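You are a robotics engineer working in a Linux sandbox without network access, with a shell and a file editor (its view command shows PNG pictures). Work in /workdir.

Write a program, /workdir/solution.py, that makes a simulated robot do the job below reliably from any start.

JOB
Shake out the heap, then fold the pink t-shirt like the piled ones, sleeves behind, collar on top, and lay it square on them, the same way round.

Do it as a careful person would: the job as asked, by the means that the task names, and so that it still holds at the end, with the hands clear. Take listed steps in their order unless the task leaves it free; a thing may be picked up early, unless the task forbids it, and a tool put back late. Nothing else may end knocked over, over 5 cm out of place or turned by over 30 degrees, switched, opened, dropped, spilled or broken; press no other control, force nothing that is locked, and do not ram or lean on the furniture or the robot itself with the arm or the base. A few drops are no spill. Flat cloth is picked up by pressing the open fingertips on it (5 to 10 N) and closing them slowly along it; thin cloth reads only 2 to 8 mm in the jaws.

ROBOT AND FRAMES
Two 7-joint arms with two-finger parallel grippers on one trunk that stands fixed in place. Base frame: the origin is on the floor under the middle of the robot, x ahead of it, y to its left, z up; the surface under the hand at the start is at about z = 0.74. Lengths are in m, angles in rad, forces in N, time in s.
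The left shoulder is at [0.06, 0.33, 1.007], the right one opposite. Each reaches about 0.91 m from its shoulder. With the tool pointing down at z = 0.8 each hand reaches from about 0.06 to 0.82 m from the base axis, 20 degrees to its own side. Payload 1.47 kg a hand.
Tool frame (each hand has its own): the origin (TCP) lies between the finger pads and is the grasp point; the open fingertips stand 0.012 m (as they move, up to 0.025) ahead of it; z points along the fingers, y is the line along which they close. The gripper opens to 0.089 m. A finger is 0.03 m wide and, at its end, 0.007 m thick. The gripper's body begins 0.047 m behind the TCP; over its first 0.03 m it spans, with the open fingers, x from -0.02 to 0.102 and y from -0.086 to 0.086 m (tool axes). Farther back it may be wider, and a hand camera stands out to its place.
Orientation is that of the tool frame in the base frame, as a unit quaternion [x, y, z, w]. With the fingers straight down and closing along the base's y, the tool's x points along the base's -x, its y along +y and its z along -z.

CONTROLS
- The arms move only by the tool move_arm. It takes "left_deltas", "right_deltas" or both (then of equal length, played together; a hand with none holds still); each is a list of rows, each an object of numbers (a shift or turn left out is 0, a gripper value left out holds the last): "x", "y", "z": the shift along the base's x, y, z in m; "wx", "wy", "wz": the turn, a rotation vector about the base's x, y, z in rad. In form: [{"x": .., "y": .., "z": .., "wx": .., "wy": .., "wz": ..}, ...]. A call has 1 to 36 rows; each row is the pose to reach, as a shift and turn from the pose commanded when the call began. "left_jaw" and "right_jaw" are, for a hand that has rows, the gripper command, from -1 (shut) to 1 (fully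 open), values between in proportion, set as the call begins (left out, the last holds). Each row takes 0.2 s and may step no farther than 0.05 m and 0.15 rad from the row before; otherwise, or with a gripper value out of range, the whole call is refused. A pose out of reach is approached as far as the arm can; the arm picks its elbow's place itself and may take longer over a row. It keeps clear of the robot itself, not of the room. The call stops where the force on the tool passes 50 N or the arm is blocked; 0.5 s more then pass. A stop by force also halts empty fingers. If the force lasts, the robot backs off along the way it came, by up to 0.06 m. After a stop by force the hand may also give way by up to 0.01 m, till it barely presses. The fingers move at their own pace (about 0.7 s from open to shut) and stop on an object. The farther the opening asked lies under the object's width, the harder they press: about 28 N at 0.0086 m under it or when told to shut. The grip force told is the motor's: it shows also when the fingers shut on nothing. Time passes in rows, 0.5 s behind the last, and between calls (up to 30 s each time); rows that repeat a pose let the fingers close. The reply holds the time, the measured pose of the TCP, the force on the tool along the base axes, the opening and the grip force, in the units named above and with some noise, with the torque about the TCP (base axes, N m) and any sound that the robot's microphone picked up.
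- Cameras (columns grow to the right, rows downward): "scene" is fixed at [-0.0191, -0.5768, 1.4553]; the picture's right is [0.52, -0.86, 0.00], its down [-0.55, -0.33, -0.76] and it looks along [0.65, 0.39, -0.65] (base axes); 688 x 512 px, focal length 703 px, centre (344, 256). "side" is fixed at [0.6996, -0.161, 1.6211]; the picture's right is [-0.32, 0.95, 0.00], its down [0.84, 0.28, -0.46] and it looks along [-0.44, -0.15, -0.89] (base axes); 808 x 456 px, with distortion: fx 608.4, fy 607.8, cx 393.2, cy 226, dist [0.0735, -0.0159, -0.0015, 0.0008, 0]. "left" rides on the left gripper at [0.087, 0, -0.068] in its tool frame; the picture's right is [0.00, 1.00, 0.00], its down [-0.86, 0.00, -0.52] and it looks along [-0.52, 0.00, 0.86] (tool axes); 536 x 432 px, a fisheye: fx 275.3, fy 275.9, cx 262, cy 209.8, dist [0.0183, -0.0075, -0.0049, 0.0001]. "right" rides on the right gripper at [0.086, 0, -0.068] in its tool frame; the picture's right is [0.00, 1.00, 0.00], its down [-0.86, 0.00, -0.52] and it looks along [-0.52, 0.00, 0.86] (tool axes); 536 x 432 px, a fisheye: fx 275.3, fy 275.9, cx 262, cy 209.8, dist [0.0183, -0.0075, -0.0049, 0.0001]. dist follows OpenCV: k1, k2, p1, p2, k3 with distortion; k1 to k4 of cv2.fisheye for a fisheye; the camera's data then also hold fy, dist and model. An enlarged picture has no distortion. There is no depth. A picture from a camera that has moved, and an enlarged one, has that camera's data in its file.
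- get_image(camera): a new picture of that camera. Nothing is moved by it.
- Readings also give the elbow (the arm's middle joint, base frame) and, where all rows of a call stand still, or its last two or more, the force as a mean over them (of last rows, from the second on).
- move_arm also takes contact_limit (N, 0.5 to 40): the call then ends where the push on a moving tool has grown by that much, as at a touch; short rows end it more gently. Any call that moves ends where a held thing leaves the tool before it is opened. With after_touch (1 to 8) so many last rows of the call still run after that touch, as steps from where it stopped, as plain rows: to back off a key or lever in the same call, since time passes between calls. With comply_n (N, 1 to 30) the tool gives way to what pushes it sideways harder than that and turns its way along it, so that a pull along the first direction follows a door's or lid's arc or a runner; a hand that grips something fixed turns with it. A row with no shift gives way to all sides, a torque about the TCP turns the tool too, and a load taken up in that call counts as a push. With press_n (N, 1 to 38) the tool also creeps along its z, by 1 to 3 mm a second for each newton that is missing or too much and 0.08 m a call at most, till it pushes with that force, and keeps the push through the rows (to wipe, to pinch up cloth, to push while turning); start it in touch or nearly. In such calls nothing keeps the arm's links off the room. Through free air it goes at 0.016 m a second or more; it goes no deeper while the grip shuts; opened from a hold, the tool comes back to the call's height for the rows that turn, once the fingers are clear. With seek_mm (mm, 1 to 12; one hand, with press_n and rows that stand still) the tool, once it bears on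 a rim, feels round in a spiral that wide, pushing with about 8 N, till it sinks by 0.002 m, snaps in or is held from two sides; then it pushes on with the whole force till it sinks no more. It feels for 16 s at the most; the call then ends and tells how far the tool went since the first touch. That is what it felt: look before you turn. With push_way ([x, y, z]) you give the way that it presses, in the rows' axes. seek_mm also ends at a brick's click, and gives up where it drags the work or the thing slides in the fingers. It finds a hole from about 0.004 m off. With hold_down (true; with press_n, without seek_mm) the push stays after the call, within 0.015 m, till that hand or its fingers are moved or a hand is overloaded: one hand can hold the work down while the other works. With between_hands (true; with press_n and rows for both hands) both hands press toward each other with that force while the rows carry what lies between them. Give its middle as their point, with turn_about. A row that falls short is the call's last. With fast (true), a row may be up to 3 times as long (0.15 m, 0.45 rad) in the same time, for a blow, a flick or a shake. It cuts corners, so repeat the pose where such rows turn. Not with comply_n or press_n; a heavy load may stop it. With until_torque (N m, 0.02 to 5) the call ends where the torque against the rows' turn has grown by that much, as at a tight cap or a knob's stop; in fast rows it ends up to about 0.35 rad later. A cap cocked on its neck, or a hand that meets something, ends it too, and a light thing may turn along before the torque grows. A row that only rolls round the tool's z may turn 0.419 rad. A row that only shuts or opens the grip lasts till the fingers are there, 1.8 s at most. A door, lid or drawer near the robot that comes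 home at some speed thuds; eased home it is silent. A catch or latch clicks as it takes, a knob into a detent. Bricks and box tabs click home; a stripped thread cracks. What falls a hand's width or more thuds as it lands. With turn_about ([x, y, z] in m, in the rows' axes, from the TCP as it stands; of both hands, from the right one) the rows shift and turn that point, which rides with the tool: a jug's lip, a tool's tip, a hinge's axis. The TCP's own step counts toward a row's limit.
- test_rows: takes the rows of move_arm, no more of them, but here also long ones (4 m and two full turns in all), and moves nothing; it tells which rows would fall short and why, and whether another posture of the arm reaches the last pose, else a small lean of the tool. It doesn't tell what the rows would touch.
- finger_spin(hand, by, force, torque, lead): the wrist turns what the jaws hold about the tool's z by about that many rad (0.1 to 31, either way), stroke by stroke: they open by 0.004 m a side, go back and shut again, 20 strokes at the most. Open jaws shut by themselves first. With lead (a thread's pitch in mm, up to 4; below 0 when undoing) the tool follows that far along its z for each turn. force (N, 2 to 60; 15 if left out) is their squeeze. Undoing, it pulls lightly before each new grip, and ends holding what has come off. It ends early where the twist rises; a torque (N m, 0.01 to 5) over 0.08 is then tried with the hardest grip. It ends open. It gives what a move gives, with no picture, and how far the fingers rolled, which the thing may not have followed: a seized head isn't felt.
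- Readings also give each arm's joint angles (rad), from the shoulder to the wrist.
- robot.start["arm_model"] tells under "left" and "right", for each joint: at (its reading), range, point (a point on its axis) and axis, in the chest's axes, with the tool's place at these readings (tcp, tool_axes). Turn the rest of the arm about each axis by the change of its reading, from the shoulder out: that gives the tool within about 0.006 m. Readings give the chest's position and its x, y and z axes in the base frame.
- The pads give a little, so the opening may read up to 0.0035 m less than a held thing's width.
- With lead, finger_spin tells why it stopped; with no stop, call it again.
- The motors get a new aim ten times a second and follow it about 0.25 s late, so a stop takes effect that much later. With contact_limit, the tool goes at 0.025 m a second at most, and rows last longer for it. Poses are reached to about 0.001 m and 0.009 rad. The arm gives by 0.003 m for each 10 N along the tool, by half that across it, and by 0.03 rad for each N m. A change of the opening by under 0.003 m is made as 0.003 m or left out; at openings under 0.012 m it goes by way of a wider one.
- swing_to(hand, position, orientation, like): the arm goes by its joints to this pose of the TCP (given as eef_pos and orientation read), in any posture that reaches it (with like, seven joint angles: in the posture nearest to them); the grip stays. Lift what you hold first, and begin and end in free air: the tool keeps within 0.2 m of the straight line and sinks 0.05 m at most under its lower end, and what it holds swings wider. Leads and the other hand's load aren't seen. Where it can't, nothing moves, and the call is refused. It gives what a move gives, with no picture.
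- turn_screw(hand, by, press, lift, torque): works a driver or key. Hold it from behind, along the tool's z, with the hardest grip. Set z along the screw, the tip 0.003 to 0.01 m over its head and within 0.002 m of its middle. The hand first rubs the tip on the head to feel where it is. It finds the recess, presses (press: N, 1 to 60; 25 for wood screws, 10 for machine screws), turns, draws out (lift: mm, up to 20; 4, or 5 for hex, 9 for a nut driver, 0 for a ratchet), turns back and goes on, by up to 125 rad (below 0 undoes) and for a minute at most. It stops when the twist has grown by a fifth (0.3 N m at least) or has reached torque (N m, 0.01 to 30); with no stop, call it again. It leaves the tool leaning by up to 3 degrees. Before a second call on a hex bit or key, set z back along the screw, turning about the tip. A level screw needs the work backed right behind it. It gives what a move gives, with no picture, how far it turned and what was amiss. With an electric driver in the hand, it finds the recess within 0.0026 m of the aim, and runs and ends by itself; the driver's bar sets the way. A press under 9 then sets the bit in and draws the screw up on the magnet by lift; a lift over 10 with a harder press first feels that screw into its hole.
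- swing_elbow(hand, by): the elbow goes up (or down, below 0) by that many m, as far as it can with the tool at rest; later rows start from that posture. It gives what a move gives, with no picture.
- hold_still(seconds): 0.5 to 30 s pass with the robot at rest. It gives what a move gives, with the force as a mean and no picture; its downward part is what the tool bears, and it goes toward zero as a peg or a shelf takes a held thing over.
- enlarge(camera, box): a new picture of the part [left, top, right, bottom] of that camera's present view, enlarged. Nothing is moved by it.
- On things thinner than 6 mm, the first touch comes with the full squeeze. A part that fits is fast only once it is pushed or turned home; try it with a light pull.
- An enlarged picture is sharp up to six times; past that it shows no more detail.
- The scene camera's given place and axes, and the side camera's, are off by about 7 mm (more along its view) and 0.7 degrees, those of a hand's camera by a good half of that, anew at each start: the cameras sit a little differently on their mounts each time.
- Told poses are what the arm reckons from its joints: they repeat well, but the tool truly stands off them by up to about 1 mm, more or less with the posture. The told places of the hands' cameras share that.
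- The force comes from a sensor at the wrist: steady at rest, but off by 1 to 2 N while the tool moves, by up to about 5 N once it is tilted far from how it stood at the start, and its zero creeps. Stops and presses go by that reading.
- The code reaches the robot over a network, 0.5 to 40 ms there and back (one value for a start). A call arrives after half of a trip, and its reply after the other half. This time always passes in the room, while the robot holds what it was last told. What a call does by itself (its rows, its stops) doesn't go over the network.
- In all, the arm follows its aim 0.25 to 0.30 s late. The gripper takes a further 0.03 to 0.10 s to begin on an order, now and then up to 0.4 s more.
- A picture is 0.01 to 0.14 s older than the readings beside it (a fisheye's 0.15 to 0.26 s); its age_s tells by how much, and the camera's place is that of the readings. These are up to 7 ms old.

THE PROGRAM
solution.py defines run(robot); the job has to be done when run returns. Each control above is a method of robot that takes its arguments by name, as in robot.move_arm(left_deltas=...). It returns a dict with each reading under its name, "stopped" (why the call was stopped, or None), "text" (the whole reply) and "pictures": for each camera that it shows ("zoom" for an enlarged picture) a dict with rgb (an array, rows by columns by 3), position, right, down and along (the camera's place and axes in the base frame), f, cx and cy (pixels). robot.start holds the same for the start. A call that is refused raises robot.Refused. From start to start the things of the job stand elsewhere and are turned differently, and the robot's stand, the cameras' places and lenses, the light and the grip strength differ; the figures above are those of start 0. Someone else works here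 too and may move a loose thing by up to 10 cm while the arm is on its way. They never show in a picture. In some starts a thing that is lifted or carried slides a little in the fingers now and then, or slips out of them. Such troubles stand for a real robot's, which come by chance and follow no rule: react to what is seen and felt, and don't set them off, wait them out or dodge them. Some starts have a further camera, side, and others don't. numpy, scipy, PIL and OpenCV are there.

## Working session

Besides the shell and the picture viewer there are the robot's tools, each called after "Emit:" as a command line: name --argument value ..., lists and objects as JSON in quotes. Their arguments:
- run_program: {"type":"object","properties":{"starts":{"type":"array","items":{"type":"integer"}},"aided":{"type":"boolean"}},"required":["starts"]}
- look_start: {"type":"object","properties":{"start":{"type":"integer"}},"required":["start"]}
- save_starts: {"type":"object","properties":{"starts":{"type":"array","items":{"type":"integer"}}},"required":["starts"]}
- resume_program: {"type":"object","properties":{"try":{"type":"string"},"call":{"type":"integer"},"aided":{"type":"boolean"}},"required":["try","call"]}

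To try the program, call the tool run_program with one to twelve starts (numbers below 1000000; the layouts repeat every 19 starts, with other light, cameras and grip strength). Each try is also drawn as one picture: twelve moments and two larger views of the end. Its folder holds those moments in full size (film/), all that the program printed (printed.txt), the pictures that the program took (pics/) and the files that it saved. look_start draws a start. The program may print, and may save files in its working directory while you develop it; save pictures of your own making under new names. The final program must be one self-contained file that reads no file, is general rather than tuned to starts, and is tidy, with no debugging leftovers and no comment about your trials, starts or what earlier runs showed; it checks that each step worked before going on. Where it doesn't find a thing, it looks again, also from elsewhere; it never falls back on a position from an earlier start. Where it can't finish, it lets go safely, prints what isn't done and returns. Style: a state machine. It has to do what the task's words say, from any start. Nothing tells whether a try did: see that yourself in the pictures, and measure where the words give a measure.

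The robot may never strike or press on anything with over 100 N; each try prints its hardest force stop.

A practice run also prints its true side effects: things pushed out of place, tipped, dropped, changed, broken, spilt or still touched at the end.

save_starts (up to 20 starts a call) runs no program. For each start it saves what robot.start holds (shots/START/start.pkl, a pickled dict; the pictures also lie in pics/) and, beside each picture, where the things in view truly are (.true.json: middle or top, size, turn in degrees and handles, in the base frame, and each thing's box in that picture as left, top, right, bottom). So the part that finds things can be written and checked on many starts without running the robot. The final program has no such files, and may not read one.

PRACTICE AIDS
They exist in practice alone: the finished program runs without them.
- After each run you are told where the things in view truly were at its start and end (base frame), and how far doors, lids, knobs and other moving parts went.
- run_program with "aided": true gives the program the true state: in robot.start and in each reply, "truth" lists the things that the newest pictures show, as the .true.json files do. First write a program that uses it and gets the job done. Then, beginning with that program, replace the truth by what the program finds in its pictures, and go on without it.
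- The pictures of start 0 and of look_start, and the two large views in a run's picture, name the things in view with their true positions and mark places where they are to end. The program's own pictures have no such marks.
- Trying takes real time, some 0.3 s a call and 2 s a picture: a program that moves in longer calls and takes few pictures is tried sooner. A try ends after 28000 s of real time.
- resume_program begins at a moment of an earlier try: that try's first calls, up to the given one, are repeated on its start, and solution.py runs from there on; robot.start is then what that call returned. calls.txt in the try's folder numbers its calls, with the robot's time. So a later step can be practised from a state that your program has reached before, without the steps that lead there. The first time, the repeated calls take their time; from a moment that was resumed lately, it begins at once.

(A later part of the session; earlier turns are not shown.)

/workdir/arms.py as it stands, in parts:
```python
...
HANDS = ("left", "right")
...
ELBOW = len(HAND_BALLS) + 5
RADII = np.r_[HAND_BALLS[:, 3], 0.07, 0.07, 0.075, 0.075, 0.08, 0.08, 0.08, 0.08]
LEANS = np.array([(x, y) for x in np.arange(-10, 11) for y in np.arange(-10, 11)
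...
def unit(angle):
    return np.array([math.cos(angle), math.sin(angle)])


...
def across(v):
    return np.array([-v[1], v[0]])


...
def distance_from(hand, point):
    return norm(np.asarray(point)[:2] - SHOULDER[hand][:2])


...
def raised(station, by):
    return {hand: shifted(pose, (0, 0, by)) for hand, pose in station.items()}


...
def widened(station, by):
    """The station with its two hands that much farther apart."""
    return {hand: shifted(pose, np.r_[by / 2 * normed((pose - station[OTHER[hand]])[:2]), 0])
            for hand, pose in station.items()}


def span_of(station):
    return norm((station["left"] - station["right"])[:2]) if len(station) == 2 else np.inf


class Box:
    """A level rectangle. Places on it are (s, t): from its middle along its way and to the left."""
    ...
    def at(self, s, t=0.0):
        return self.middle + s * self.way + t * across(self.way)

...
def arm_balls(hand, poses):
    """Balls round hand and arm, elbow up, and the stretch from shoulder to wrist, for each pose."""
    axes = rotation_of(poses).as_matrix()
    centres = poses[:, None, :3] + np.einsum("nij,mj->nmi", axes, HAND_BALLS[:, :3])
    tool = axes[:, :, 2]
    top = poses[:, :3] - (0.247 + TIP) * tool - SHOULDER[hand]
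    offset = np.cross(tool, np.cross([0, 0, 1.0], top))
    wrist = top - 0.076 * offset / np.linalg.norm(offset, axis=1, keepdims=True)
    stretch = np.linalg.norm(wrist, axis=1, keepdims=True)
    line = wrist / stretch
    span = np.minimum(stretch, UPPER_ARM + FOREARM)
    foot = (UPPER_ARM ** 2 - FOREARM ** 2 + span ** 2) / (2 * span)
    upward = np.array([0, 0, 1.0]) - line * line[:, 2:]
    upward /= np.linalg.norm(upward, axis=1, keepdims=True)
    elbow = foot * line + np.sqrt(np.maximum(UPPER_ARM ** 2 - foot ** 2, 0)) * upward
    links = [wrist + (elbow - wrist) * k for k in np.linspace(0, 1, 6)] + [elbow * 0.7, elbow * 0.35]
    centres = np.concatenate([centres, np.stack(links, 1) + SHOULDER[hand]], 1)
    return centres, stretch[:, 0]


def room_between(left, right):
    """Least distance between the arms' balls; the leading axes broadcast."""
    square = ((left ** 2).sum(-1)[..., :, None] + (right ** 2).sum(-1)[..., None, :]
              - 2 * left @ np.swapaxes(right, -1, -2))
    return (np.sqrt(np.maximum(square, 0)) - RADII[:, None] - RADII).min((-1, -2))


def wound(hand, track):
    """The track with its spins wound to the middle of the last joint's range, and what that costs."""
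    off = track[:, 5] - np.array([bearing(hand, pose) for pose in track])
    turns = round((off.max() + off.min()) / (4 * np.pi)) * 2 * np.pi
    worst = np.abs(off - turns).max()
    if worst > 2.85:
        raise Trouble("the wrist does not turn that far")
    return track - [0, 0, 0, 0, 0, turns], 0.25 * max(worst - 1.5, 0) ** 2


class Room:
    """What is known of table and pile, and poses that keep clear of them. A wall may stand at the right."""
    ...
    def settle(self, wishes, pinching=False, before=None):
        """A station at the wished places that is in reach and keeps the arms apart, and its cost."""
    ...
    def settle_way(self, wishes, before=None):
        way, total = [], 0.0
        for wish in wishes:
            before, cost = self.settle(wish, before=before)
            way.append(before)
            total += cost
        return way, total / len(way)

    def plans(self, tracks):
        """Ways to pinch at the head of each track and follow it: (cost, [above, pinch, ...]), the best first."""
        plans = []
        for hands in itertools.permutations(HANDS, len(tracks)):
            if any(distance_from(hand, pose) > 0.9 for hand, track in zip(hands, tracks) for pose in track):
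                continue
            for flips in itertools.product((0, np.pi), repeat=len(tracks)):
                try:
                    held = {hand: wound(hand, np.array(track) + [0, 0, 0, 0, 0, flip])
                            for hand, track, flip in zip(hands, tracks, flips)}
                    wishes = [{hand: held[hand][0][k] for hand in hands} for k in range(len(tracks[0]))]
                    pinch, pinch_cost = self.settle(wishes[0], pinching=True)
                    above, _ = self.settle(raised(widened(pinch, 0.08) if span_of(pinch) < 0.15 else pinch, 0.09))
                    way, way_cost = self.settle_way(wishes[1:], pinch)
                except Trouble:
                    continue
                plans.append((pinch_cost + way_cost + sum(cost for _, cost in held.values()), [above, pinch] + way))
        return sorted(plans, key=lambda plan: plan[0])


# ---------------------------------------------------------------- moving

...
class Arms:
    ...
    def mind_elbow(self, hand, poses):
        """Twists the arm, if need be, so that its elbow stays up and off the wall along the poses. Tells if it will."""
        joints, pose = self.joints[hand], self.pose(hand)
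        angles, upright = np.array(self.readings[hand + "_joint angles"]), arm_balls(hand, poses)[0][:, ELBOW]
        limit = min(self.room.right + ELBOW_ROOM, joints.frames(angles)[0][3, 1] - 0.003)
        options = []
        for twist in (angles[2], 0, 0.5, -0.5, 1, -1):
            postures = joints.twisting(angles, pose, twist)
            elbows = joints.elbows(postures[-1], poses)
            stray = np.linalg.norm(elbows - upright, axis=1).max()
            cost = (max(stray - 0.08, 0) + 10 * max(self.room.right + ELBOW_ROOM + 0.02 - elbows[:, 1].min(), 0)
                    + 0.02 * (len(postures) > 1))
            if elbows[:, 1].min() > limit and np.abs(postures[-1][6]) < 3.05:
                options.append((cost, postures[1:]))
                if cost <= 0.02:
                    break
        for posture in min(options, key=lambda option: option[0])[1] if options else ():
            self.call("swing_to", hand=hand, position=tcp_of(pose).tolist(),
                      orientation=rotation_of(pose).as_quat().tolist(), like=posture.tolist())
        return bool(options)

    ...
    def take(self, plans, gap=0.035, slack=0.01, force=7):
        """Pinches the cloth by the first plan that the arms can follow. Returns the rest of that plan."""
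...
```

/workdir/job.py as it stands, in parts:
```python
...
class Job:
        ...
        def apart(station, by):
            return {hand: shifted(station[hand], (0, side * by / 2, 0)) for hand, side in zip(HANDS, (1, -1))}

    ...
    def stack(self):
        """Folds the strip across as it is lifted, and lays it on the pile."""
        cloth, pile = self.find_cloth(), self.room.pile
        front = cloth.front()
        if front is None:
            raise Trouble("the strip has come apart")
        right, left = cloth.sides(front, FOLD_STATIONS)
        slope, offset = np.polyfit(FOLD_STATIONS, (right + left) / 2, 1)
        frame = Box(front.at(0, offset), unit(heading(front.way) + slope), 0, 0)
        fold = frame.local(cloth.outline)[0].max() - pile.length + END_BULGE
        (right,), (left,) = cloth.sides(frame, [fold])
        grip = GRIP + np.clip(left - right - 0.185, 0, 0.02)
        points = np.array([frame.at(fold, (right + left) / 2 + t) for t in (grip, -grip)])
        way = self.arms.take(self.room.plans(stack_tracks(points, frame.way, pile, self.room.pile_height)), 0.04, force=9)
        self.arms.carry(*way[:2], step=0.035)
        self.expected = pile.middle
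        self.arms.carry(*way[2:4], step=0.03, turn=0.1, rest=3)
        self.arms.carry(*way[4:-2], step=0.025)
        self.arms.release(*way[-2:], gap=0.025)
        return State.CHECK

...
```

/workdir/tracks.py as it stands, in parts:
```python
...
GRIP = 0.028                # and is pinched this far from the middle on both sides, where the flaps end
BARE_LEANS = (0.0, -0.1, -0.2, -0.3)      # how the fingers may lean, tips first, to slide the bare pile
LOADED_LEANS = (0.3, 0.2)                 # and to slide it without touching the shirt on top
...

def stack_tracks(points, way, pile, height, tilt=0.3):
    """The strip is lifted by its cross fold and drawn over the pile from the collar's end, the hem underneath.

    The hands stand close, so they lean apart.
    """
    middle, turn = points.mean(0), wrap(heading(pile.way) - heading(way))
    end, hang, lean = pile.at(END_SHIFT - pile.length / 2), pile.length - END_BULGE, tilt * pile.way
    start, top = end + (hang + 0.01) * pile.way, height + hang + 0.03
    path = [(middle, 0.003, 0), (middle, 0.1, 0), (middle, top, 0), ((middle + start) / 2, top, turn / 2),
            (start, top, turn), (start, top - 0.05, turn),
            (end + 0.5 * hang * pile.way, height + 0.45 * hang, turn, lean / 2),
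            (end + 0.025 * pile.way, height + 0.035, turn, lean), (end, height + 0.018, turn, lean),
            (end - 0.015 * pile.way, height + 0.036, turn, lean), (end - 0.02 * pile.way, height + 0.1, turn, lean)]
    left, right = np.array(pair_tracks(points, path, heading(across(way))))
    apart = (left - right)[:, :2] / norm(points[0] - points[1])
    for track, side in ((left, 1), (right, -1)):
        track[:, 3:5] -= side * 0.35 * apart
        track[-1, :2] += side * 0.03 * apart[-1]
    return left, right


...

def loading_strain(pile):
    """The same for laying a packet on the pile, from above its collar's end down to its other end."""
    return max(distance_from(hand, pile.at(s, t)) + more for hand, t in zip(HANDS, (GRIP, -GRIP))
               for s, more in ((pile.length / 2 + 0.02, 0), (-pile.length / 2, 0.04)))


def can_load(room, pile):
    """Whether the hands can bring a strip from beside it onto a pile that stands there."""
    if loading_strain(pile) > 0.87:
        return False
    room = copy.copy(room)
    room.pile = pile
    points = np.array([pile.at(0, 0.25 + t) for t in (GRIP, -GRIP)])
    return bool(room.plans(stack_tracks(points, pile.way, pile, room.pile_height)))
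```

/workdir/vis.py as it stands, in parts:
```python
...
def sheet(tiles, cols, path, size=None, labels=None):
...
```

```bash
cd /workdir && cut -c1-260 runs/036_*/log.txt | head -40; ls runs/036_start80 runs/036_start80/film
```

```text
== stack [0] t=166.5
  [4 t=170.2] l[0.36 0.4  1.05] [ 0. -0.  0.] F[ 0.  0. -0.] g0.0256 | r[0.477 0.043 1.18 ] [0.3 0.  0. ] F[-0.  1. -0.] g0.0887 E [-0.23  1.28] 
LOOK 1 [5] at [0.526 0.042] area 0.079 hems [] front (0.524,0.133,92,0.000x0.000) 0.0 {'lies_open': 0.53, 'top_z': 0.77}
   sides [-0.09  -0.09  -0.09  -0.09  -0.089 -0.091 -0.091 -0.089  0.094  0.093  0.093  0.094  0.094  0.089  0.093  0.094]
!! STOP stack the arms cannot follow any plan
  [8 t=174.1] l[0.359 0.399 1.051] [-0.  0.  0.] F[-0.  0. -0.] g0.0256 | r[ 0.466 -0.331  1.079] [ 0.2  0.  -0. ] F[-0.  0. -0.] g0.0887 E [-0.4   1.29] 
  [11 t=176.7] l[0.36 0.4  1.05] [-0.  0.  0.] F[-0.  0. -0.] g0.0256 | r[ 0.474 -0.11   1.14 ] [ 0.3  0.  -0. ] F[-0.  0.  0.] g0.0887 E [-0.34  1.3 ] 
  [14 t=178.3] l[0.36 0.4  1.05] [ 0. -0.  0.] F[-0.  0. -0.] g0.0256 | r[0.477 0.026 1.2  ] [ 0.3 -0.   0. ] F[-0. -0. -1.] g0.0887 E [-0.25  1.28] 
LOOK 2 [15] at [0.528 0.04 ] area 0.065 hems [] front None None {'lies_open': 0.53, 'top_z': 0.77}
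   misfit [ 0.15  -0.107  0.463 -0.23 ] (0.528,0.044,91,0.401x0.171)
runs/036_start80:
calls.txt
film
film.png
log.txt
pics
printed.txt
solution.py
top_01.pkl
top_01_pink_stack.jpg
top_02.pkl
top_02_pink_stack.jpg

runs/036_start80/film:
00_166s.png
01_166s.png
02_177s.png
03_177s.png
04_177s.png
05_177s.png
06_179s.png
07_179s.png
08_179s.png
09_179s.png
10_179s.png
11_179s.png
```

View /workdir/runs/036_start80/film.png

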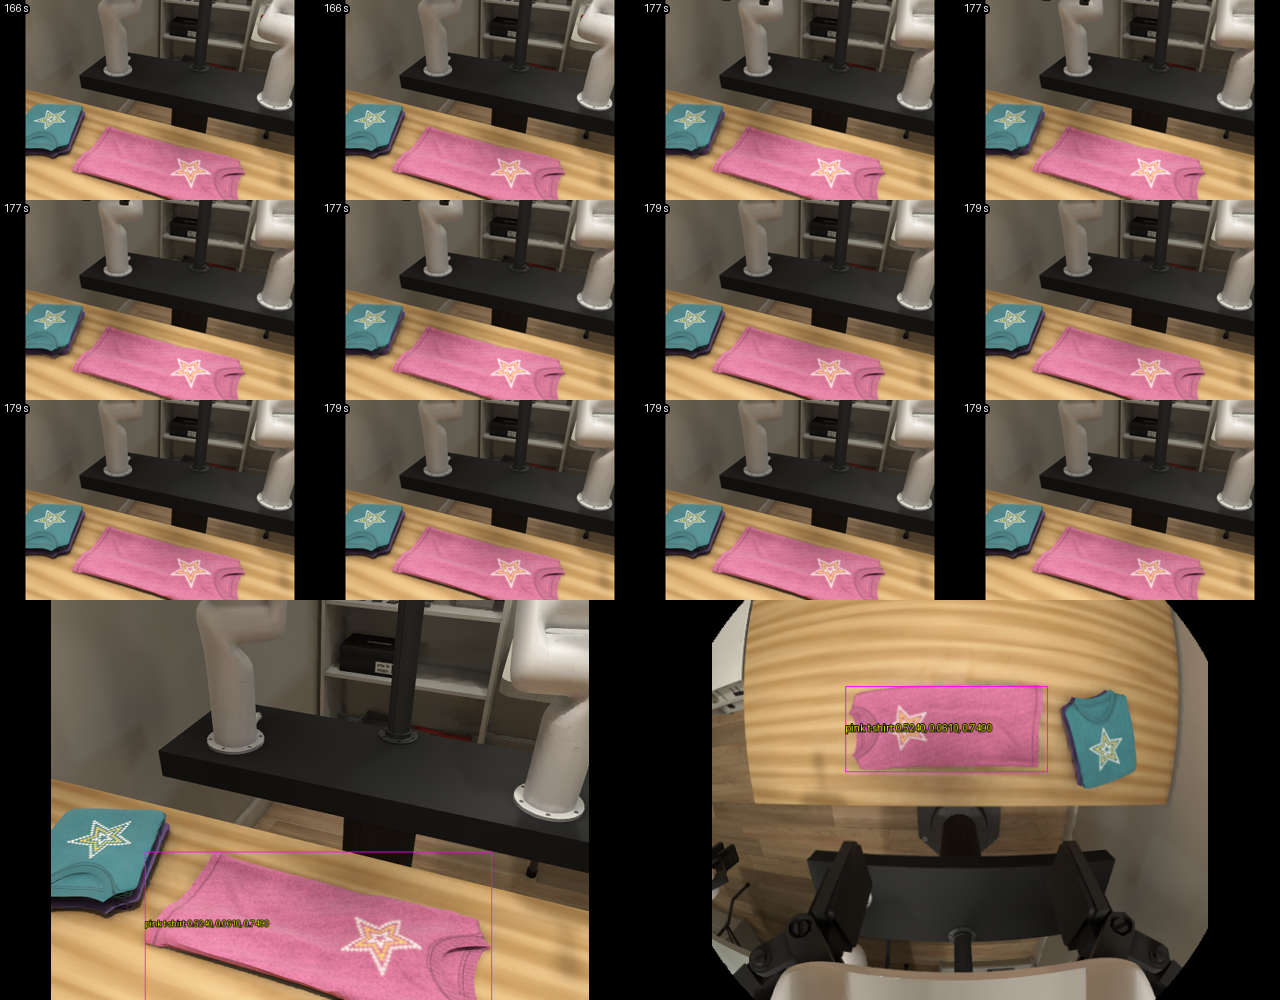

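```bash
cd /workdir && grep -h "LOOK.*pile\|^room" runs/022_start80/log.txt runs/022_start79/log.txt runs/022_start83/log.txt runs/022_start85/log.txt runs/022_start78/log.txt| cut -c1-120; cat > t6.py <<'EOF'
from job import *
np.set_printoptions(precision=2,suppress=True,linewidth=200)
def why(r,tracks):
    for hands in itertools.permutations(HANDS,2):
        for flips in itertools.product((0,np.pi),repeat=2):
            st='wound'
            try:
                held={h:wound(h,np.array(t)+[0,0,0,0,0,f]) for h,t,f in zip(hands,tracks,flips)}
                W=[{h:held[h][0][k] for h in hands} for k in range(len(tracks[0]))]
                st='pinch'; b,_=r.settle(W[0],pinching=True)
                for k,w in enumerate(W[1:]): st=k+1; b,_=r.settle(w,before=b)
                print(hands,flips,'ok')
            except Trouble as e: print(hands,np.array(flips),st,e)
if __name__=='__main__':
    import sys
    x,y,h,bx,by,u=map(float,sys.argv[1:7])
    r=Room(); r.right=-0.638; r.pile=p=Box((x,y),unit(math.radians(h)),0.229,0.189); r.pile_height=0.04
    box=Box((bx,by),unit(math.radians(u)),.44,.19)
    why(r,stack_tracks(np.array([box.at(0,0.028),box.at(0,-0.028)]),box.way,p,0.04))
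EOF
```

```text
LOOK 1 pile (0.610,-0.307,2,0.215x0.179) ([0.61, -0.306, 0.771], 1.0)
room [ 0.337 -0.638  0.622  0.04 ]
LOOK 8 pile (0.610,-0.307,2,0.215x0.178) ([0.61, -0.306, 0.771], 1.0)
LOOK 9 pile (0.515,-0.331,19,0.216x0.179) ([0.515, -0.329, 0.771], 18.0)
LOOK 11 pile (0.516,-0.331,19,0.216x0.179) ([0.515, -0.329, 0.771], 18.0)
LOOK 1 pile (0.341,-0.562,11,0.216x0.179) ([0.343, -0.56, 0.771], 10.0)
room [ 0.187 -0.888  0.376  0.041]
LOOK 9 pile (0.341,-0.563,11,0.215x0.178) ([0.343, -0.56, 0.771], 10.0)
LOOK 10 pile (0.321,-0.455,10,0.215x0.178) ([0.323, -0.454, 0.771], 9.0)
LOOK 12 pile (0.321,-0.457,10,0.216x0.178) ([0.323, -0.454, 0.771], 9.0)
LOOK 1 pile (0.458,-0.202,-3,0.220x0.181) ([0.46, -0.198, 0.771], -4.0)
room [ 0.283 -0.596  0.676  0.04 ]
LOOK 10 pile (0.458,-0.203,-2,0.219x0.182) ([0.46, -0.198, 0.771], -4.0)
LOOK 1 pile (0.554,-0.259,14,0.218x0.180) ([0.559, -0.263, 0.771], 13.0)
room [ 0.28  -0.581  0.685  0.04 ]
LOOK 10 pile (0.554,-0.259,14,0.217x0.180) ([0.559, -0.263, 0.771], 13.0)
LOOK 1 pile (0.355,-0.225,10,0.222x0.183) ([0.349, -0.228, 0.771], 9.0)
room [ 0.19  -0.587  0.685  0.038]
LOOK 9 pile (0.354,-0.225,9,0.221x0.183) ([0.349, -0.228, 0.771], 9.0)
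```

```bash
cd /workdir && python t6.py .516 -.331 19 .526 .04 92; echo; python t6.py .458 -.203 -2 .5 .15 -93;  echo; python t6.py .321 -.457 10 .45 -.1 0
```

```text
('left', 'right') [0 0] wound the wrist does not turn that far
('left', 'right') [0.   3.14] wound the wrist does not turn that far
('left', 'right') [3.14 0.  ] pinch the arms would meet
('left', 'right') [3.14 3.14] pinch the arms would meet
('right', 'left') [0 0] wound the wrist does not turn that far
('right', 'left') [0.   3.14] 3 the arms would meet
('right', 'left') [3.14 0.  ] wound the wrist does not turn that far
('right', 'left') [3.14 3.14] 4 the arms would meet

('left', 'right') (0, 0) ok
('left', 'right') [0.   3.14] wound the wrist does not turn that far
('left', 'right') [3.14 0.  ] pinch the arms would meet
('left', 'right') [3.14 3.14] wound the wrist does not turn that far
('right', 'left') [0 0] pinch the arms would meet
('right', 'left') [0.   3.14] pinch the arms would meet
('right', 'left') [3.14 0.  ] wound the wrist does not turn that far
('right', 'left') [3.14 3.14] wound the wrist does not turn that far

('left', 'right') [0 0] wound the wrist does not turn that far
('left', 'right') [0.   3.14] wound the wrist does not turn that far
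('left', 'right') [3.14 0.  ] pinch the arms would meet
('left', 'right') (3.141592653589793, 3.141592653589793) ok
('right', 'left') [0 0] wound the wrist does not turn that far
('right', 'left') [0.   3.14] pinch the arms would meet
('right', 'left') [3.14 0.  ] wound the wrist does not turn that far
('right', 'left') [3.14 3.14] pinch the arms would meet
```

Emit:
resume_program --try "022_start79" --call 100 --aided true

```text
start 79: the program ran to its end; ended at 200 s after 18 calls; force stops 0; side effects: tee pile was pushed out of place; picture: runs/037_start79/film.png
truly, at the start (base frame, m): pink t-shirt middle [0.4, -0.232, 0.766], its own corners (two of the hem, then the upper outer ends) [[0.417, -0.239, 0.741], [0.385, -0.181, 0.741], [0.364, -0.144, 0.745], [0.464, -0.308, 0.741]], the middle of its top edge [0.403, -0.117, 0.741], 24% lying open; folded teal t-shirt middle [0.343, -0.56, 0.771], turned -80.0 degrees; folded purple t-shirt middle [0.351, -0.552, 0.75], turned -81.0 degrees
truly, at the end (base frame, m): pink t-shirt middle [0.462, -0.002, 0.748], its own corners (two of the hem, then the upper outer ends) [[0.233, 0.033, 0.742], [0.24, -0.041, 0.741], [0.567, 0.009, 0.741], [0.563, -0.011, 0.755]], the middle of its top edge [0.654, 0.0, 0.742], 53% lying open
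{'run': '022_start79', 'call': 100}
misfit [ 0.291 -0.113  0.439 -0.403] L [0.    0.    0.413 0.53  0.524] R [0.    0.    0.369 0.361 0.354] w [0.    0.    0.044 0.169 0.17 ]
own [-0.002  0.498 -0.008  0.424  0.323  0.416  0.316  0.397  0.407  0.392] corn [ 0.007  0.55  -0.02   0.371  0.387  0.31   0.416  0.477] 0.77
```

```bash
cd /workdir && cut -c1-360 runs/037_*/log.txt | head -40;  python t6.py .321 -.457 10 .45 0 0
```

```text
== stack [0] t=185.4
  [2 t=187.9] l[0.361 0.4   1.05 ] [-0. -0.  0.] F[ 0. -0.  0.] g0.0256 | r[ 0.396 -0.006  1.18 ] [ 0.3  0.  -0. ] F[ 0. -0.  0.] g0.0887 E [-0.31  1.3 ] 
LOOK 1 [3] at [ 0.445 -0.006] area 0.078 hems [] front (0.535,-0.003,0,0.000x0.000) 0.0 {'lies_open': 0.53, 'top_z': 0.77}
   sides [-0.094 -0.095 -0.097 -0.096 -0.093 -0.092 -0.095 -0.093  0.09   0.09   0.089  0.089  0.089  0.088  0.091  0.093]
  [5 t=190.7] l[0.446 0.062 0.832] [ 0.  -0.8 -1.6] F[-0.  0.  0.] g0.0396 | r[ 0.449 -0.074  0.834] [-0.   0.5 -1.5] F[ 0. -0.  1.] g0.0403 E [-0.3  1.3] 
  [6 test] left hand would fall short: row 10 (row 10: the arm would meet the other arm; short by 0.013 m and 0.087 rad; another posture of the arm reaches the last pose)
!! STOP stack the arms cannot follow any plan
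  [10 t=196.0] l[0.36  0.4   1.051] [ 0. -0.  0.] F[ 0. -0. -0.] g0.0396 | r[ 0.271 -0.457  1.08 ] [ 0.2 -0.   0. ] F[0. 0. 0.] g0.0884 E [-0.24  1.21] 
  [13 t=197.5] l[0.36 0.4  1.05] [-0. -0.  0.] F[ 0. -0.  0.] g0.0396 | r[ 0.4 -0.5  1.2] [0.3 0.  0. ] F[ 0.  0. -0.] g0.0 E [-0.3   1.29] 
  [16 t=199.9] l[0.36 0.4  1.05] [ 0.  0. -0.] F[ 0. -0.  0.] g0.0396 | r[ 0.394 -0.047  1.201] [ 0.3 -0.   0. ] F[-0.  0. -0.] g0.0887 E [-0.26  1.29] 
LOOK 2 [17] at [ 0.446 -0.009] area 0.064 hems [] front None None {'lies_open': 0.53, 'top_z': 0.77}
   misfit [ 0.291 -0.113  0.439 -0.403] (0.449,-0.009,1,0.396x0.170)
('left', 'right') [0 0] wound the wrist does not turn that far
('left', 'right') [0.   3.14] wound the wrist does not turn that far
('left', 'right') [3.14 0.  ] pinch the arms would meet
('left', 'right') (3.141592653589793, 3.141592653589793) ok
('right', 'left') [0 0] wound the wrist does not turn that far
('right', 'left') [0.   3.14] pinch the arms would meet
('right', 'left') [3.14 0.  ] wound the wrist does not turn that far
('right', 'left') [3.14 3.14] pinch the arms would meet
```

```bash
cd /workdir && python - <<'EOF'
s=open('arms.py').read()
def rep(a,b):
    global s
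    assert s.count(a)==1,(s.count(a),a)
    s=s.replace(a,b)
rep('0.08, 0.08, 0.08, 0.08]','0.08, 0.08, 0.08, 0.08, 0.085, 0.075]')
rep('''    links = [wrist + (elbow - wrist) * k for k in np.linspace(0, 1, 6)] + [elbow * 0.7, elbow * 0.35]
''','''    links = [wrist + (elbow - wrist) * k for k in np.linspace(0, 1, 6)] + [elbow * k for k in (0.7, 0.35, 0)]
    links.append(elbow * 0 + [0, 0, -0.12])
''')
open('arms.py','w').write(s)
EOF
cat > t7.py <<'EOF'
from job import *
np.set_printoptions(precision=2,suppress=True,linewidth=200)
r=Room(); r.right=-0.888; r.pile=p=Box((.321,-.457),unit(math.radians(10)),0.226,0.187); r.pile_height=0.04
box=Box((.45,0),unit(0),.44,.19)
for tilt in (0.3,0,-0.2):
  for c,W in r.plans(stack_tracks(np.array([box.at(0,0.028),box.at(0,-0.028)]),box.way,p,0.04,tilt)):
    print(tilt,c)
    for w in W[5:]: print(w['left'],w['right'],room_between(arm_balls('left',w['left'][None])[0][0],arm_balls('right',w['right'][None])[0][0]))
EOF
python t7.py
```

```text
0 0.592479764645676
[ 0.45 -0.41  1.03  0.16 -0.74 -1.4 ] [ 0.46 -0.46  1.03 -0.01  0.54 -1.4 ] 0.03514437206106543
[ 0.45 -0.41  0.98  0.16 -0.69 -1.4 ] [ 0.46 -0.46  0.98 -0.06  0.59 -1.4 ] 0.03597182245650967
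[ 0.33 -0.43  0.88  0.01 -0.64 -1.4 ] [ 0.34 -0.48  0.88 -0.01  0.64 -1.4 ] 0.03483537517400146
[ 0.25 -0.44  0.81  0.06 -0.79 -1.4 ] [ 0.25 -0.5   0.81 -0.06  0.49 -1.4 ] 0.034594053694510137
[ 0.22 -0.45  0.8  -0.14 -0.74 -1.4 ] [ 0.23 -0.5   0.8  -0.06  0.49 -1.4 ] 0.029664402632627505
[ 0.21 -0.45  0.82 -0.29 -0.69 -1.4 ] [ 0.22 -0.5   0.82  0.09  0.49 -1.4 ] 0.03318261613273822
[ 0.2  -0.42  0.88 -0.44 -0.44 -1.4 ] [ 0.22 -0.53  0.88 -0.01  0.39 -1.4 ] 0.04046107166169023
-0.2 0.5713525258718789
[ 0.45 -0.41  1.03  0.16 -0.74 -1.4 ] [ 0.46 -0.46  1.03 -0.01  0.54 -1.4 ] 0.03514437206106543
[ 0.45 -0.41  0.98  0.16 -0.69 -1.4 ] [ 0.46 -0.46  0.98 -0.06  0.59 -1.4 ] 0.03597182245650967
[ 0.33 -0.43  0.88  0.06 -0.61 -1.4 ] [ 0.34 -0.48  0.88 -0.31  0.63 -1.4 ] 0.03482234691760012
[ 0.25 -0.44  0.81  0.01 -0.73 -1.4 ] [ 0.25 -0.5   0.81 -0.21  0.56 -1.4 ] 0.035713341931158944
[ 0.22 -0.45  0.8  -0.04 -0.78 -1.4 ] [ 0.23 -0.5   0.8  -0.31  0.41 -1.4 ] 0.023619088022358847
[ 0.21 -0.45  0.82 -0.14 -0.68 -1.4 ] [ 0.22 -0.5   0.82 -0.16  0.56 -1.4 ] 0.02715816580807759
[ 0.2  -0.42  0.88 -0.34 -0.43 -1.4 ] [ 0.22 -0.53  0.88 -0.26  0.36 -1.4 ] 0.028568009254021254
```

```bash
cd /workdir && python - <<'EOF'
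s=open('tracks.py').read()
def rep(a,b):
    global s
    assert s.count(a)==1,(s.count(a),a)
    s=s.replace(a,b)
rep('def stack_tracks(points, way, pile, height, tilt=0.3):','def stack_tracks(points, way, pile, height, tilt):')
rep('''    return bool(room.plans(stack_tracks(points, pile.way, pile, room.pile_height)))
''','''    return any(room.plans(stack_tracks(points, pile.way, pile, room.pile_height, tilt)) for tilt in STACK_TILTS[:2])
''')
rep('BARE_LEANS =','STACK_TILTS = (0.3, 0.0, -0.2)            # how the fingers may lean, tips toward the collar, to let it go\nBARE_LEANS =')
open('tracks.py','w').write(s)
s=open('job.py').read()
rep('''        way = self.arms.take(self.room.plans(stack_tracks(points, frame.way, pile, self.room.pile_height)), 0.04, force=9)
''','''        plans = [plan for tilt in STACK_TILTS
                 for plan in self.room.plans(stack_tracks(points, frame.way, pile, self.room.pile_height, tilt))]
        way = self.arms.take(plans, 0.04, force=9)
''')
open('job.py','w').write(s)
EOF
echo '[{"run":"022_start79","call":100},{"run":"022_start83","call":99}]' > queue.json
```

```text
(no output)
```

Emit:
resume_program --try "022_start79" --call 100 --aided true

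```text
start 79: the program ran to its end; ended at 220 s after 23 calls; force stops 0; side effects: tee pile was pushed out of place; picture: runs/038_start79/film.png
truly, at the start (base frame, m): pink t-shirt middle [0.4, -0.232, 0.766], its own corners (two of the hem, then the upper outer ends) [[0.417, -0.239, 0.741], [0.385, -0.181, 0.741], [0.364, -0.144, 0.745], [0.464, -0.308, 0.741]], the middle of its top edge [0.403, -0.117, 0.741], 24% lying open; folded teal t-shirt middle [0.343, -0.56, 0.771], turned -80.0 degrees; folded purple t-shirt middle [0.351, -0.552, 0.75], turned -81.0 degrees
truly, at the end (base frame, m): pink t-shirt middle [0.309, -0.453, 0.795], its own corners (two of the hem, then the upper outer ends) [[0.395, -0.36, 0.788], [0.415, -0.471, 0.792], [0.362, -0.446, 0.793], [0.344, -0.448, 0.803]], the middle of its top edge [0.41, -0.442, 0.784], 28% lying open; folded teal t-shirt middle [0.323, -0.455, 0.771], turned -81.0 degrees; folded purple t-shirt middle [0.333, -0.45, 0.75], turned -82.0 degrees
{'run': '022_start79', 'call': 100}
misfit [-0.006  0.007  0.017  0.002] L [0.081 0.092 0.102 0.109 0.108] R [-0.084 -0.089 -0.093 -0.093 -0.095] w [0.165 0.18  0.194 0.203 0.203]
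own [ 0.09   0.083  0.09  -0.03   0.042  0.004  0.024  0.005  0.09  -0.001] corn [-0.113  0.08  -0.11  -0.08   0.087 -0.088  0.079  0.113] 0.818
```

```bash
cd /workdir && cut -c1-260 runs/038_*/log.txt | head -40
```

```text
== stack [0] t=185.4
  [2 t=187.9] l[0.36  0.401 1.05 ] [-0. -0.  0.] F[ 0. -0.  0.] g0.0256 | r[ 0.395 -0.006  1.18 ] [ 0.2  0.  -0. ] F[ 0. -0.  0.] g0.0887 E [-0.31  1.3 ] 
LOOK 1 [3] at [ 0.445 -0.006] area 0.078 hems [] front (0.535,-0.003,0,0.000x0.000) 0.0 {'lies_open': 0.53, 'top_z': 0.77}
   sides [-0.095 -0.095 -0.097 -0.096 -0.093 -0.093 -0.095 -0.092  0.09   0.089  0.089  0.089  0.089  0.088  0.091  0.094]
  [5 t=191.4] l[0.446 0.061 0.832] [ 0.  -0.8 -1.6] F[-0.  0.  0.] g0.0396 | r[ 0.449 -0.074  0.833] [-0.   0.5 -1.6] F[ 0. -0.  1.] g0.0403 E [-0.31  1.3 ] 
  [7 t=192.6] l[0.448 0.032 0.754] [ 0.  -0.8 -1.6] F[-0.  0.  1.] g0.0396 | r[ 0.449 -0.04   0.753] [-0.   0.5 -1.6] F[ 0. -1.  0.] g0.0403 E [-0.28  1.27] 
  [8 t=194.2] l[0.45  0.028 0.753] [ 0.  -0.8 -1.6] F[-0.  2.  9.] g0.0396 | r[ 0.45  -0.036  0.751] [ 0.   0.5 -1.6] F[-1. -2.  8.] g0.0403 E [-0.28  1.27] 
  [9 t=199.8] l[0.45  0.025 0.753] [ 0.  -0.8 -1.6] F[-2.  1. 12.] g0.0065 | r[ 0.45  -0.035  0.751] [ 0.   0.5 -1.6] F[-1. -1. 11.] g0.0072 E [-0.28  1.27] 
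  [10 t=202.2] l[0.446 0.023 1.025] [-0.1 -0.6 -1.6] F[ 0.  0. -0.] g0.0065 | r[ 0.446 -0.036  1.026] [ 0.   0.6 -1.6] F[-0.  0. -0.] g0.0065 E [-0.32  1.3 ] 
  [11 t=206.4] l[ 0.447 -0.407  1.031] [ 0.2 -0.8 -1.4] F[0. 0. 0.] g0.0065 | r[ 0.457 -0.461  1.031] [-0.   0.5 -1.4] F[ 0. -0. -0.] g0.0065 E [-0.36  1.3 ] 
  [12 t=210.0] l[ 0.22  -0.447  0.8  ] [-0.2 -0.6 -1.4] F[1. 0. 2.] g0.0059 | r[ 0.23  -0.502  0.8  ] [ 0.2  0.5 -1.4] F[1. 0. 2.] g0.0068 E [-0.35  1.3 ] 
  [13 t=211.2] l[ 0.22  -0.447  0.799] [-0.2 -0.6 -1.4] F[-1. -0.  2.] g0.0252 | r[ 0.23  -0.502  0.799] [ 0.2  0.5 -1.4] F[-0.  0.  1.] g0.0245 E [-0.35  1.3 ] 
  [14 t=212.9] l[ 0.196 -0.42   0.88 ] [-0.4 -0.6 -1.4] F[-0.  0.  0.] g0.0248 | r[ 0.216 -0.534  0.882] [ 0.3  0.4 -1.4] F[0. 0. 0.] g0.0248 E [-0.3   1.29] 
  [17 test] left hand would fall short: row 1 (row 1: the arm would meet the other arm; short by 0.791 m and 1.449 rad; another posture of the arm reaches the last pose)
  [18 test] left hand would fall short: row 1, 2 (row 1: the arm would meet the other arm; short by 0.794 m and 1.449 rad; another posture of the arm reaches the last pose)
  [19 test] left hand would fall short: row 1, 2 (row 1: the arm would meet the other arm; short by 0.794 m and 1.449 rad; another posture of the arm reaches the last pose)
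  [21 t=219.8] l[0.359 0.4   1.05 ] [0. 0. 0.] F[ 0. -0.  0.] g0.0248 | r[ 0.271 -0.457  1.08 ] [ 0.3  0.  -0. ] F[-0.  0.  0.] g0.0884 E [-0.17  1.21] 
LOOK 2 [22] at [ 0.315 -0.455] area 0.039 hems [] front None None {'lies_open': 0.28, 'top_z': 0.818}
   misfit [-0.006  0.007  0.017  0.002] (0.315,-0.456,14,0.217x0.206)
```

View /workdir/runs/038_start79/film.png

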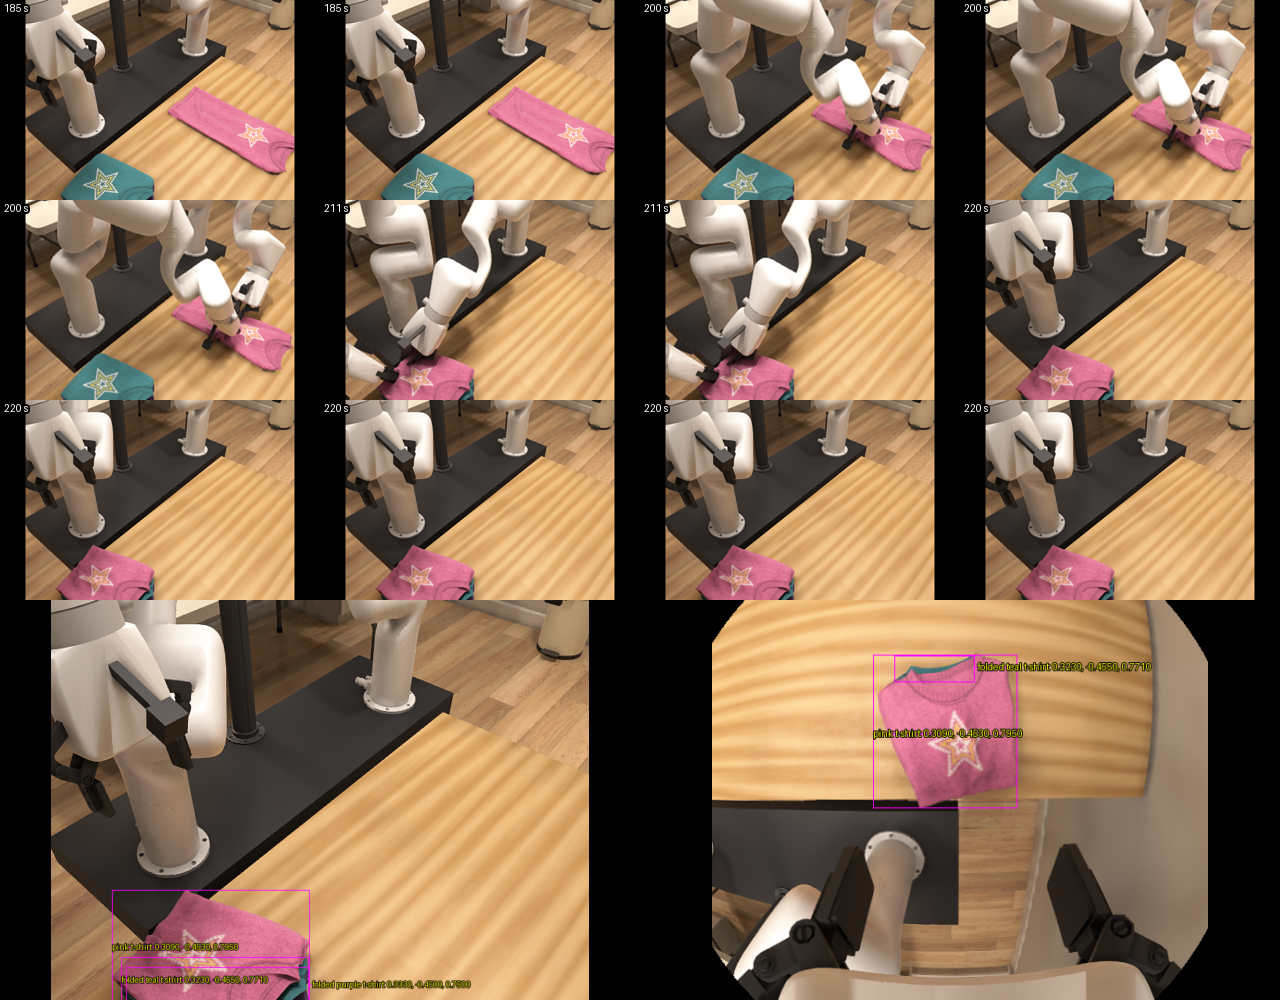

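```bash
cd /workdir && python - <<'EOF'
from vis import *
import glob
F=[glob.glob('runs/038*/top_02*jpg')[0],glob.glob('runs/029*/top_01*jpg')[0]]
sheet([cv2.imread(f)[:,:,::-1] for f in F],2,'v/a.jpg',(500,500),F)
EOF
```

```text
(no output)
```

View /workdir/v/a.jpg

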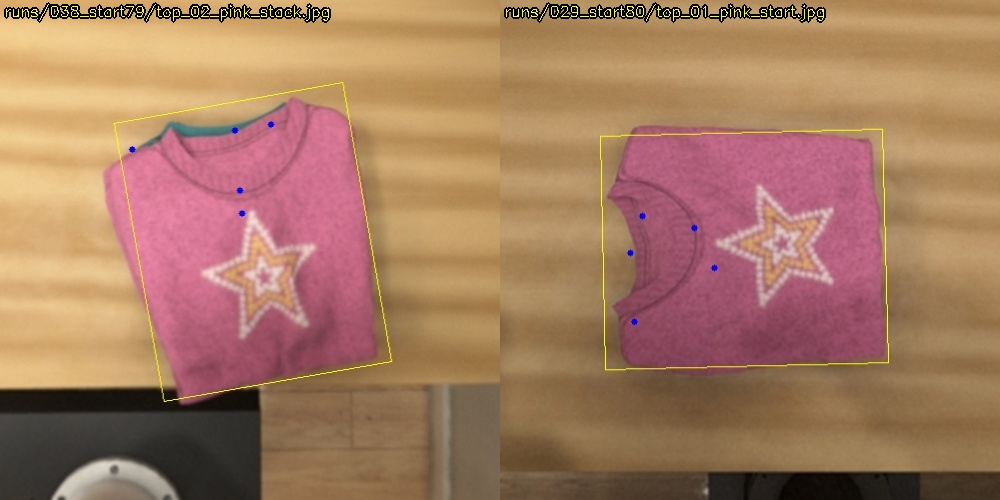

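```bash
cd /workdir && python - <<'EOF'
s=open('tracks.py').read()
def rep(a,b):
    global s
    assert s.count(a)==1,(s.count(a),a)
    s=s.replace(a,b)
rep('''    for track, side in ((left, 1), (right, -1)):
        track[:, 3:5] -= side * 0.35 * apart
        track[-1, :2] += side * 0.03 * apart[-1]
    return left, right
''','''    for track, side, lean in ((left, 1, 0.5), (right, -1, 0.27)):
        track[:, 3:5] -= side * lean * apart
        track[-1, :2] += side * 0.03 * apart[-1]
    right[:, 5] += np.pi
    return left, right
''')
rep('The hands stand close, so they lean apart.','The hands stand close, so they lean apart, the cameras outward.')
a=s.index('def loading_strain')
s=s[:a]+'''def loading_cost(room, pile):
    """How awkward it is for the arms to lay a packet on a pile that stands there."""
    room = copy.copy(room)
    room.pile = pile
    tracks = stack_tracks(np.array([pile.at(0, GRIP), pile.at(0, -GRIP)]), pile.way, pile, room.pile_height, STACK_TILTS[0])
    try:
        left, right = (wound(hand, track[4::2])[0] for hand, track in zip(HANDS, tracks))
        return room.settle_way([dict(zip(HANDS, poses)) for poses in zip(left, right)])[1]
    except Trouble:
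        return np.inf
'''
open('tracks.py','w').write(s)

s=open('arms.py').read()
a=s.index('    def plans(self, tracks):'); b=s.index('# ---------------------------------------------------------------- moving')
s=s[:a]+'''    def plan(self, tracks):
        """How the hands pinch at the head of their tracks and follow them: (cost, [above, pinch, ...]) or None."""
        if any(distance_from(hand, pose) > 0.9 for hand, track in tracks.items() for pose in track):
            return None
        try:
            tracks, costs = zip(*((hand, track), cost) for hand, track in tracks.items())
        except Trouble:
            return None

    def plans(self, tracks):
        """The plans for all ways of giving the tracks to the hands and of turning their cameras, the best first."""
        plans = [self.plan({hand: np.array(track) + [0, 0, 0, 0, 0, flip] for hand, track, flip in zip(hands, tracks, flips)})
                 for hands in itertools.permutations(HANDS, len(tracks))
                 for flips in itertools.product((0, np.pi), repeat=len(tracks))]
        return best_first(filter(None, plans))


'''+s[b:]
rep('''        try:
            tracks, costs = zip(*((hand, track), cost) for hand, track in tracks.items())
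        except Trouble:
            return None
''','''        try:
            tracks, costs = zip(*(wound(hand, track) for hand, track in tracks.items()))
            wishes = [dict(zip(hands, poses)) for poses in zip(*tracks)]
            pinch, pinch_cost = self.settle(wishes[0], pinching=True)
            above, _ = self.settle(raised(widened(pinch, 0.08) if span_of(pinch) < 0.15 else pinch, 0.09))
            way, way_cost = self.settle_way(wishes[1:], pinch)
        except Trouble:
            return None
        return pinch_cost + way_cost + sum(costs), [above, pinch, *way]
''')
rep('''    def plan(self, tracks):''','''    def plan(self, hands, tracks):''')
rep('for hand, track in tracks.items() for pose in track','for hand, track in zip(hands, tracks) for pose in track')
rep('zip(*(wound(hand, track) for hand, track in tracks.items()))','zip(*map(wound, hands, tracks))')
rep('''self.plan({hand: np.array(track) + [0, 0, 0, 0, 0, flip] for hand, track, flip in zip(hands, tracks, flips)})''','''self.plan(hands, [np.array(track) + [0, 0, 0, 0, 0, flip] for track, flip in zip(tracks, flips)])''')
rep('''def wound(hand, track):''','''def best_first(options):
    return sorted(options, key=lambda option: option[0])


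def wound(hand, track):''')
rep("for posture in min(options, key=lambda option: option[0])[1] if options else ():","for posture in best_first(options)[0][1] if options else ():")
open('arms.py','w').write(s)
EOF
cat > t4.py <<'EOF'
from job import *
import sys,time
from multiprocessing import Pool
def f(a):
    h,x,y=a; r=Room(); r.pile=p=Box((x,y),unit(math.radians(h)),0.229,0.189); r.pile_height=0.04
    c=loading_cost(r,p)
    box=Box((0.5,0.05),unit(0),.44,.19)
    P=r.plan(HANDS,stack_tracks(np.array([box.at(0,0.028),box.at(0,-0.028)]),box.way,p,0.04,0.3))
    if not P: return f'{min(c,9):4.2f}  -    '.replace('9.00',' -  ')
    lat=np.array([[-w['left'][3:5]@across(p.way),w['right'][3:5]@across(p.way)] for w in P[1][5:-2]])*10
    return f'{min(c,9):4.2f} {lat[0,0]:.0f}{lat[0,1]:.0f} {lat[-1,0]:.0f}{lat[-1,1]:.0f} '.replace('9.00',' -  ')
X=[0.33,0.39,0.45,0.51,0.57,0.63,0.69]; Y=[-0.12,-0.18,-0.24,-0.3,-0.36]
if __name__=='__main__':
  t=time.time()
  with Pool() as p:
    for h in (-22,-10,0,12):
        R=p.map(f,[(h,x,y) for x in X for y in Y]); print('head',h,Y)
        for i,x in enumerate(X): print(x,'| '.join(R[i*5:i*5+5]))
  print(time.time()-t)
EOF
OMP_NUM_THREADS=1 python t4.py
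```

```text
head -22 [-0.12, -0.18, -0.24, -0.3, -0.36]
0.33  -    -    |  -    -    | 0.22 64 50 | 0.23 64 53 | 0.21 73 55 
0.39 0.06 64 52 | 0.11 64 52 | 0.12 64 52 | 0.14 73 53 | 0.19 73 54 
0.45 0.04 64 54 | 0.06 64 53 | 0.09 64 53 | 0.14 83 53 | 0.25 83 54 
0.51 0.06 74 54 | 0.08 73 54 | 0.12 64 54 | 0.23 54 54 |  -    -    
0.57 0.10 64 54 | 0.15 73 54 | 0.25 63 54 |  -    -    |  -    -    
0.63 0.20 74 54 | 0.30 44 54 |  -    -    |  -    -    |  -    -    
0.69 0.51  -    |  -    -    |  -    -    |  -    -    |  -    -    
head -10 [-0.12, -0.18, -0.24, -0.3, -0.36]
0.33 0.13 64 51 | 0.17 64 51 | 0.20 64 53 | 0.18 64 53 | 0.10 73 55 
0.39 0.07 64 53 | 0.09 64 53 | 0.11 64 53 | 0.09 73 55 | 0.09 83 55 
0.45 0.04 64 54 | 0.05 64 53 | 0.06 73 53 | 0.08 73 53 | 0.14 93 54 
0.51 0.04 64 54 | 0.05 74 54 | 0.08 73 54 | 0.14 93 54 | 0.30  -    
0.57 0.07 64 54 | 0.09 73 54 | 0.15 93 54 | 0.30  -    |  -    -    
0.63 0.15 54 54 | 0.21 84 54 | 0.40  -    |  -    -    |  -    -    
0.69 0.33 55 54 |  -    -    |  -    -    |  -    -    |  -    -    
head 0 [-0.12, -0.18, -0.24, -0.3, -0.36]
0.33 0.12 64 62 | 0.15 64 62 |  -    -    |  -    -    |  -    -    
0.39 0.06 64 63 | 0.08 64 64 | 0.08 64 65 | 0.05 64 54 | 0.05 73 64 
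0.45 0.04 64 64 | 0.04 64 64 | 0.04 64 64 | 0.05 73 54 | 0.08 83 64 
0.51 0.04 64 64 | 0.04 64 64 | 0.05 73 64 | 0.08 73 54 | 0.15 103 64 
0.57 0.05 73 64 | 0.06 73 64 | 0.09 83 64 | 0.16 83 54 |  -    -    
0.63 0.11 84 64 | 0.15 64 64 | 0.24 83 64 |  -    -    |  -    -    
0.69 0.26 64 64 | 0.42  -    |  -    -    |  -    -    |  -    -    
head 12 [-0.12, -0.18, -0.24, -0.3, -0.36]
0.33  -    -    |  -    -    |  -    -    |  -    -    |  -    -    
0.39  -    -    |  -    -    |  -    -    |  -    -    |  -    -    
0.45 0.04 64 54 | 0.04  -    |  -    -    |  -    -    |  -    -    
0.51 0.04 64 54 | 0.04 64 54 | 0.04 74 54 |  -    -    |  -    -    
0.57 0.04 64 54 | 0.05 73 54 | 0.06 73 53 | 0.09 83 54 | 0.20 112 53 
0.63 0.09 73 53 | 0.10 84 54 | 0.14 83 53 | 0.25  -    |  -    -    
0.69 0.22 83 54 | 0.25 93 54 |  -    -    |  -    -    |  -    -    
14.397994995117188
```

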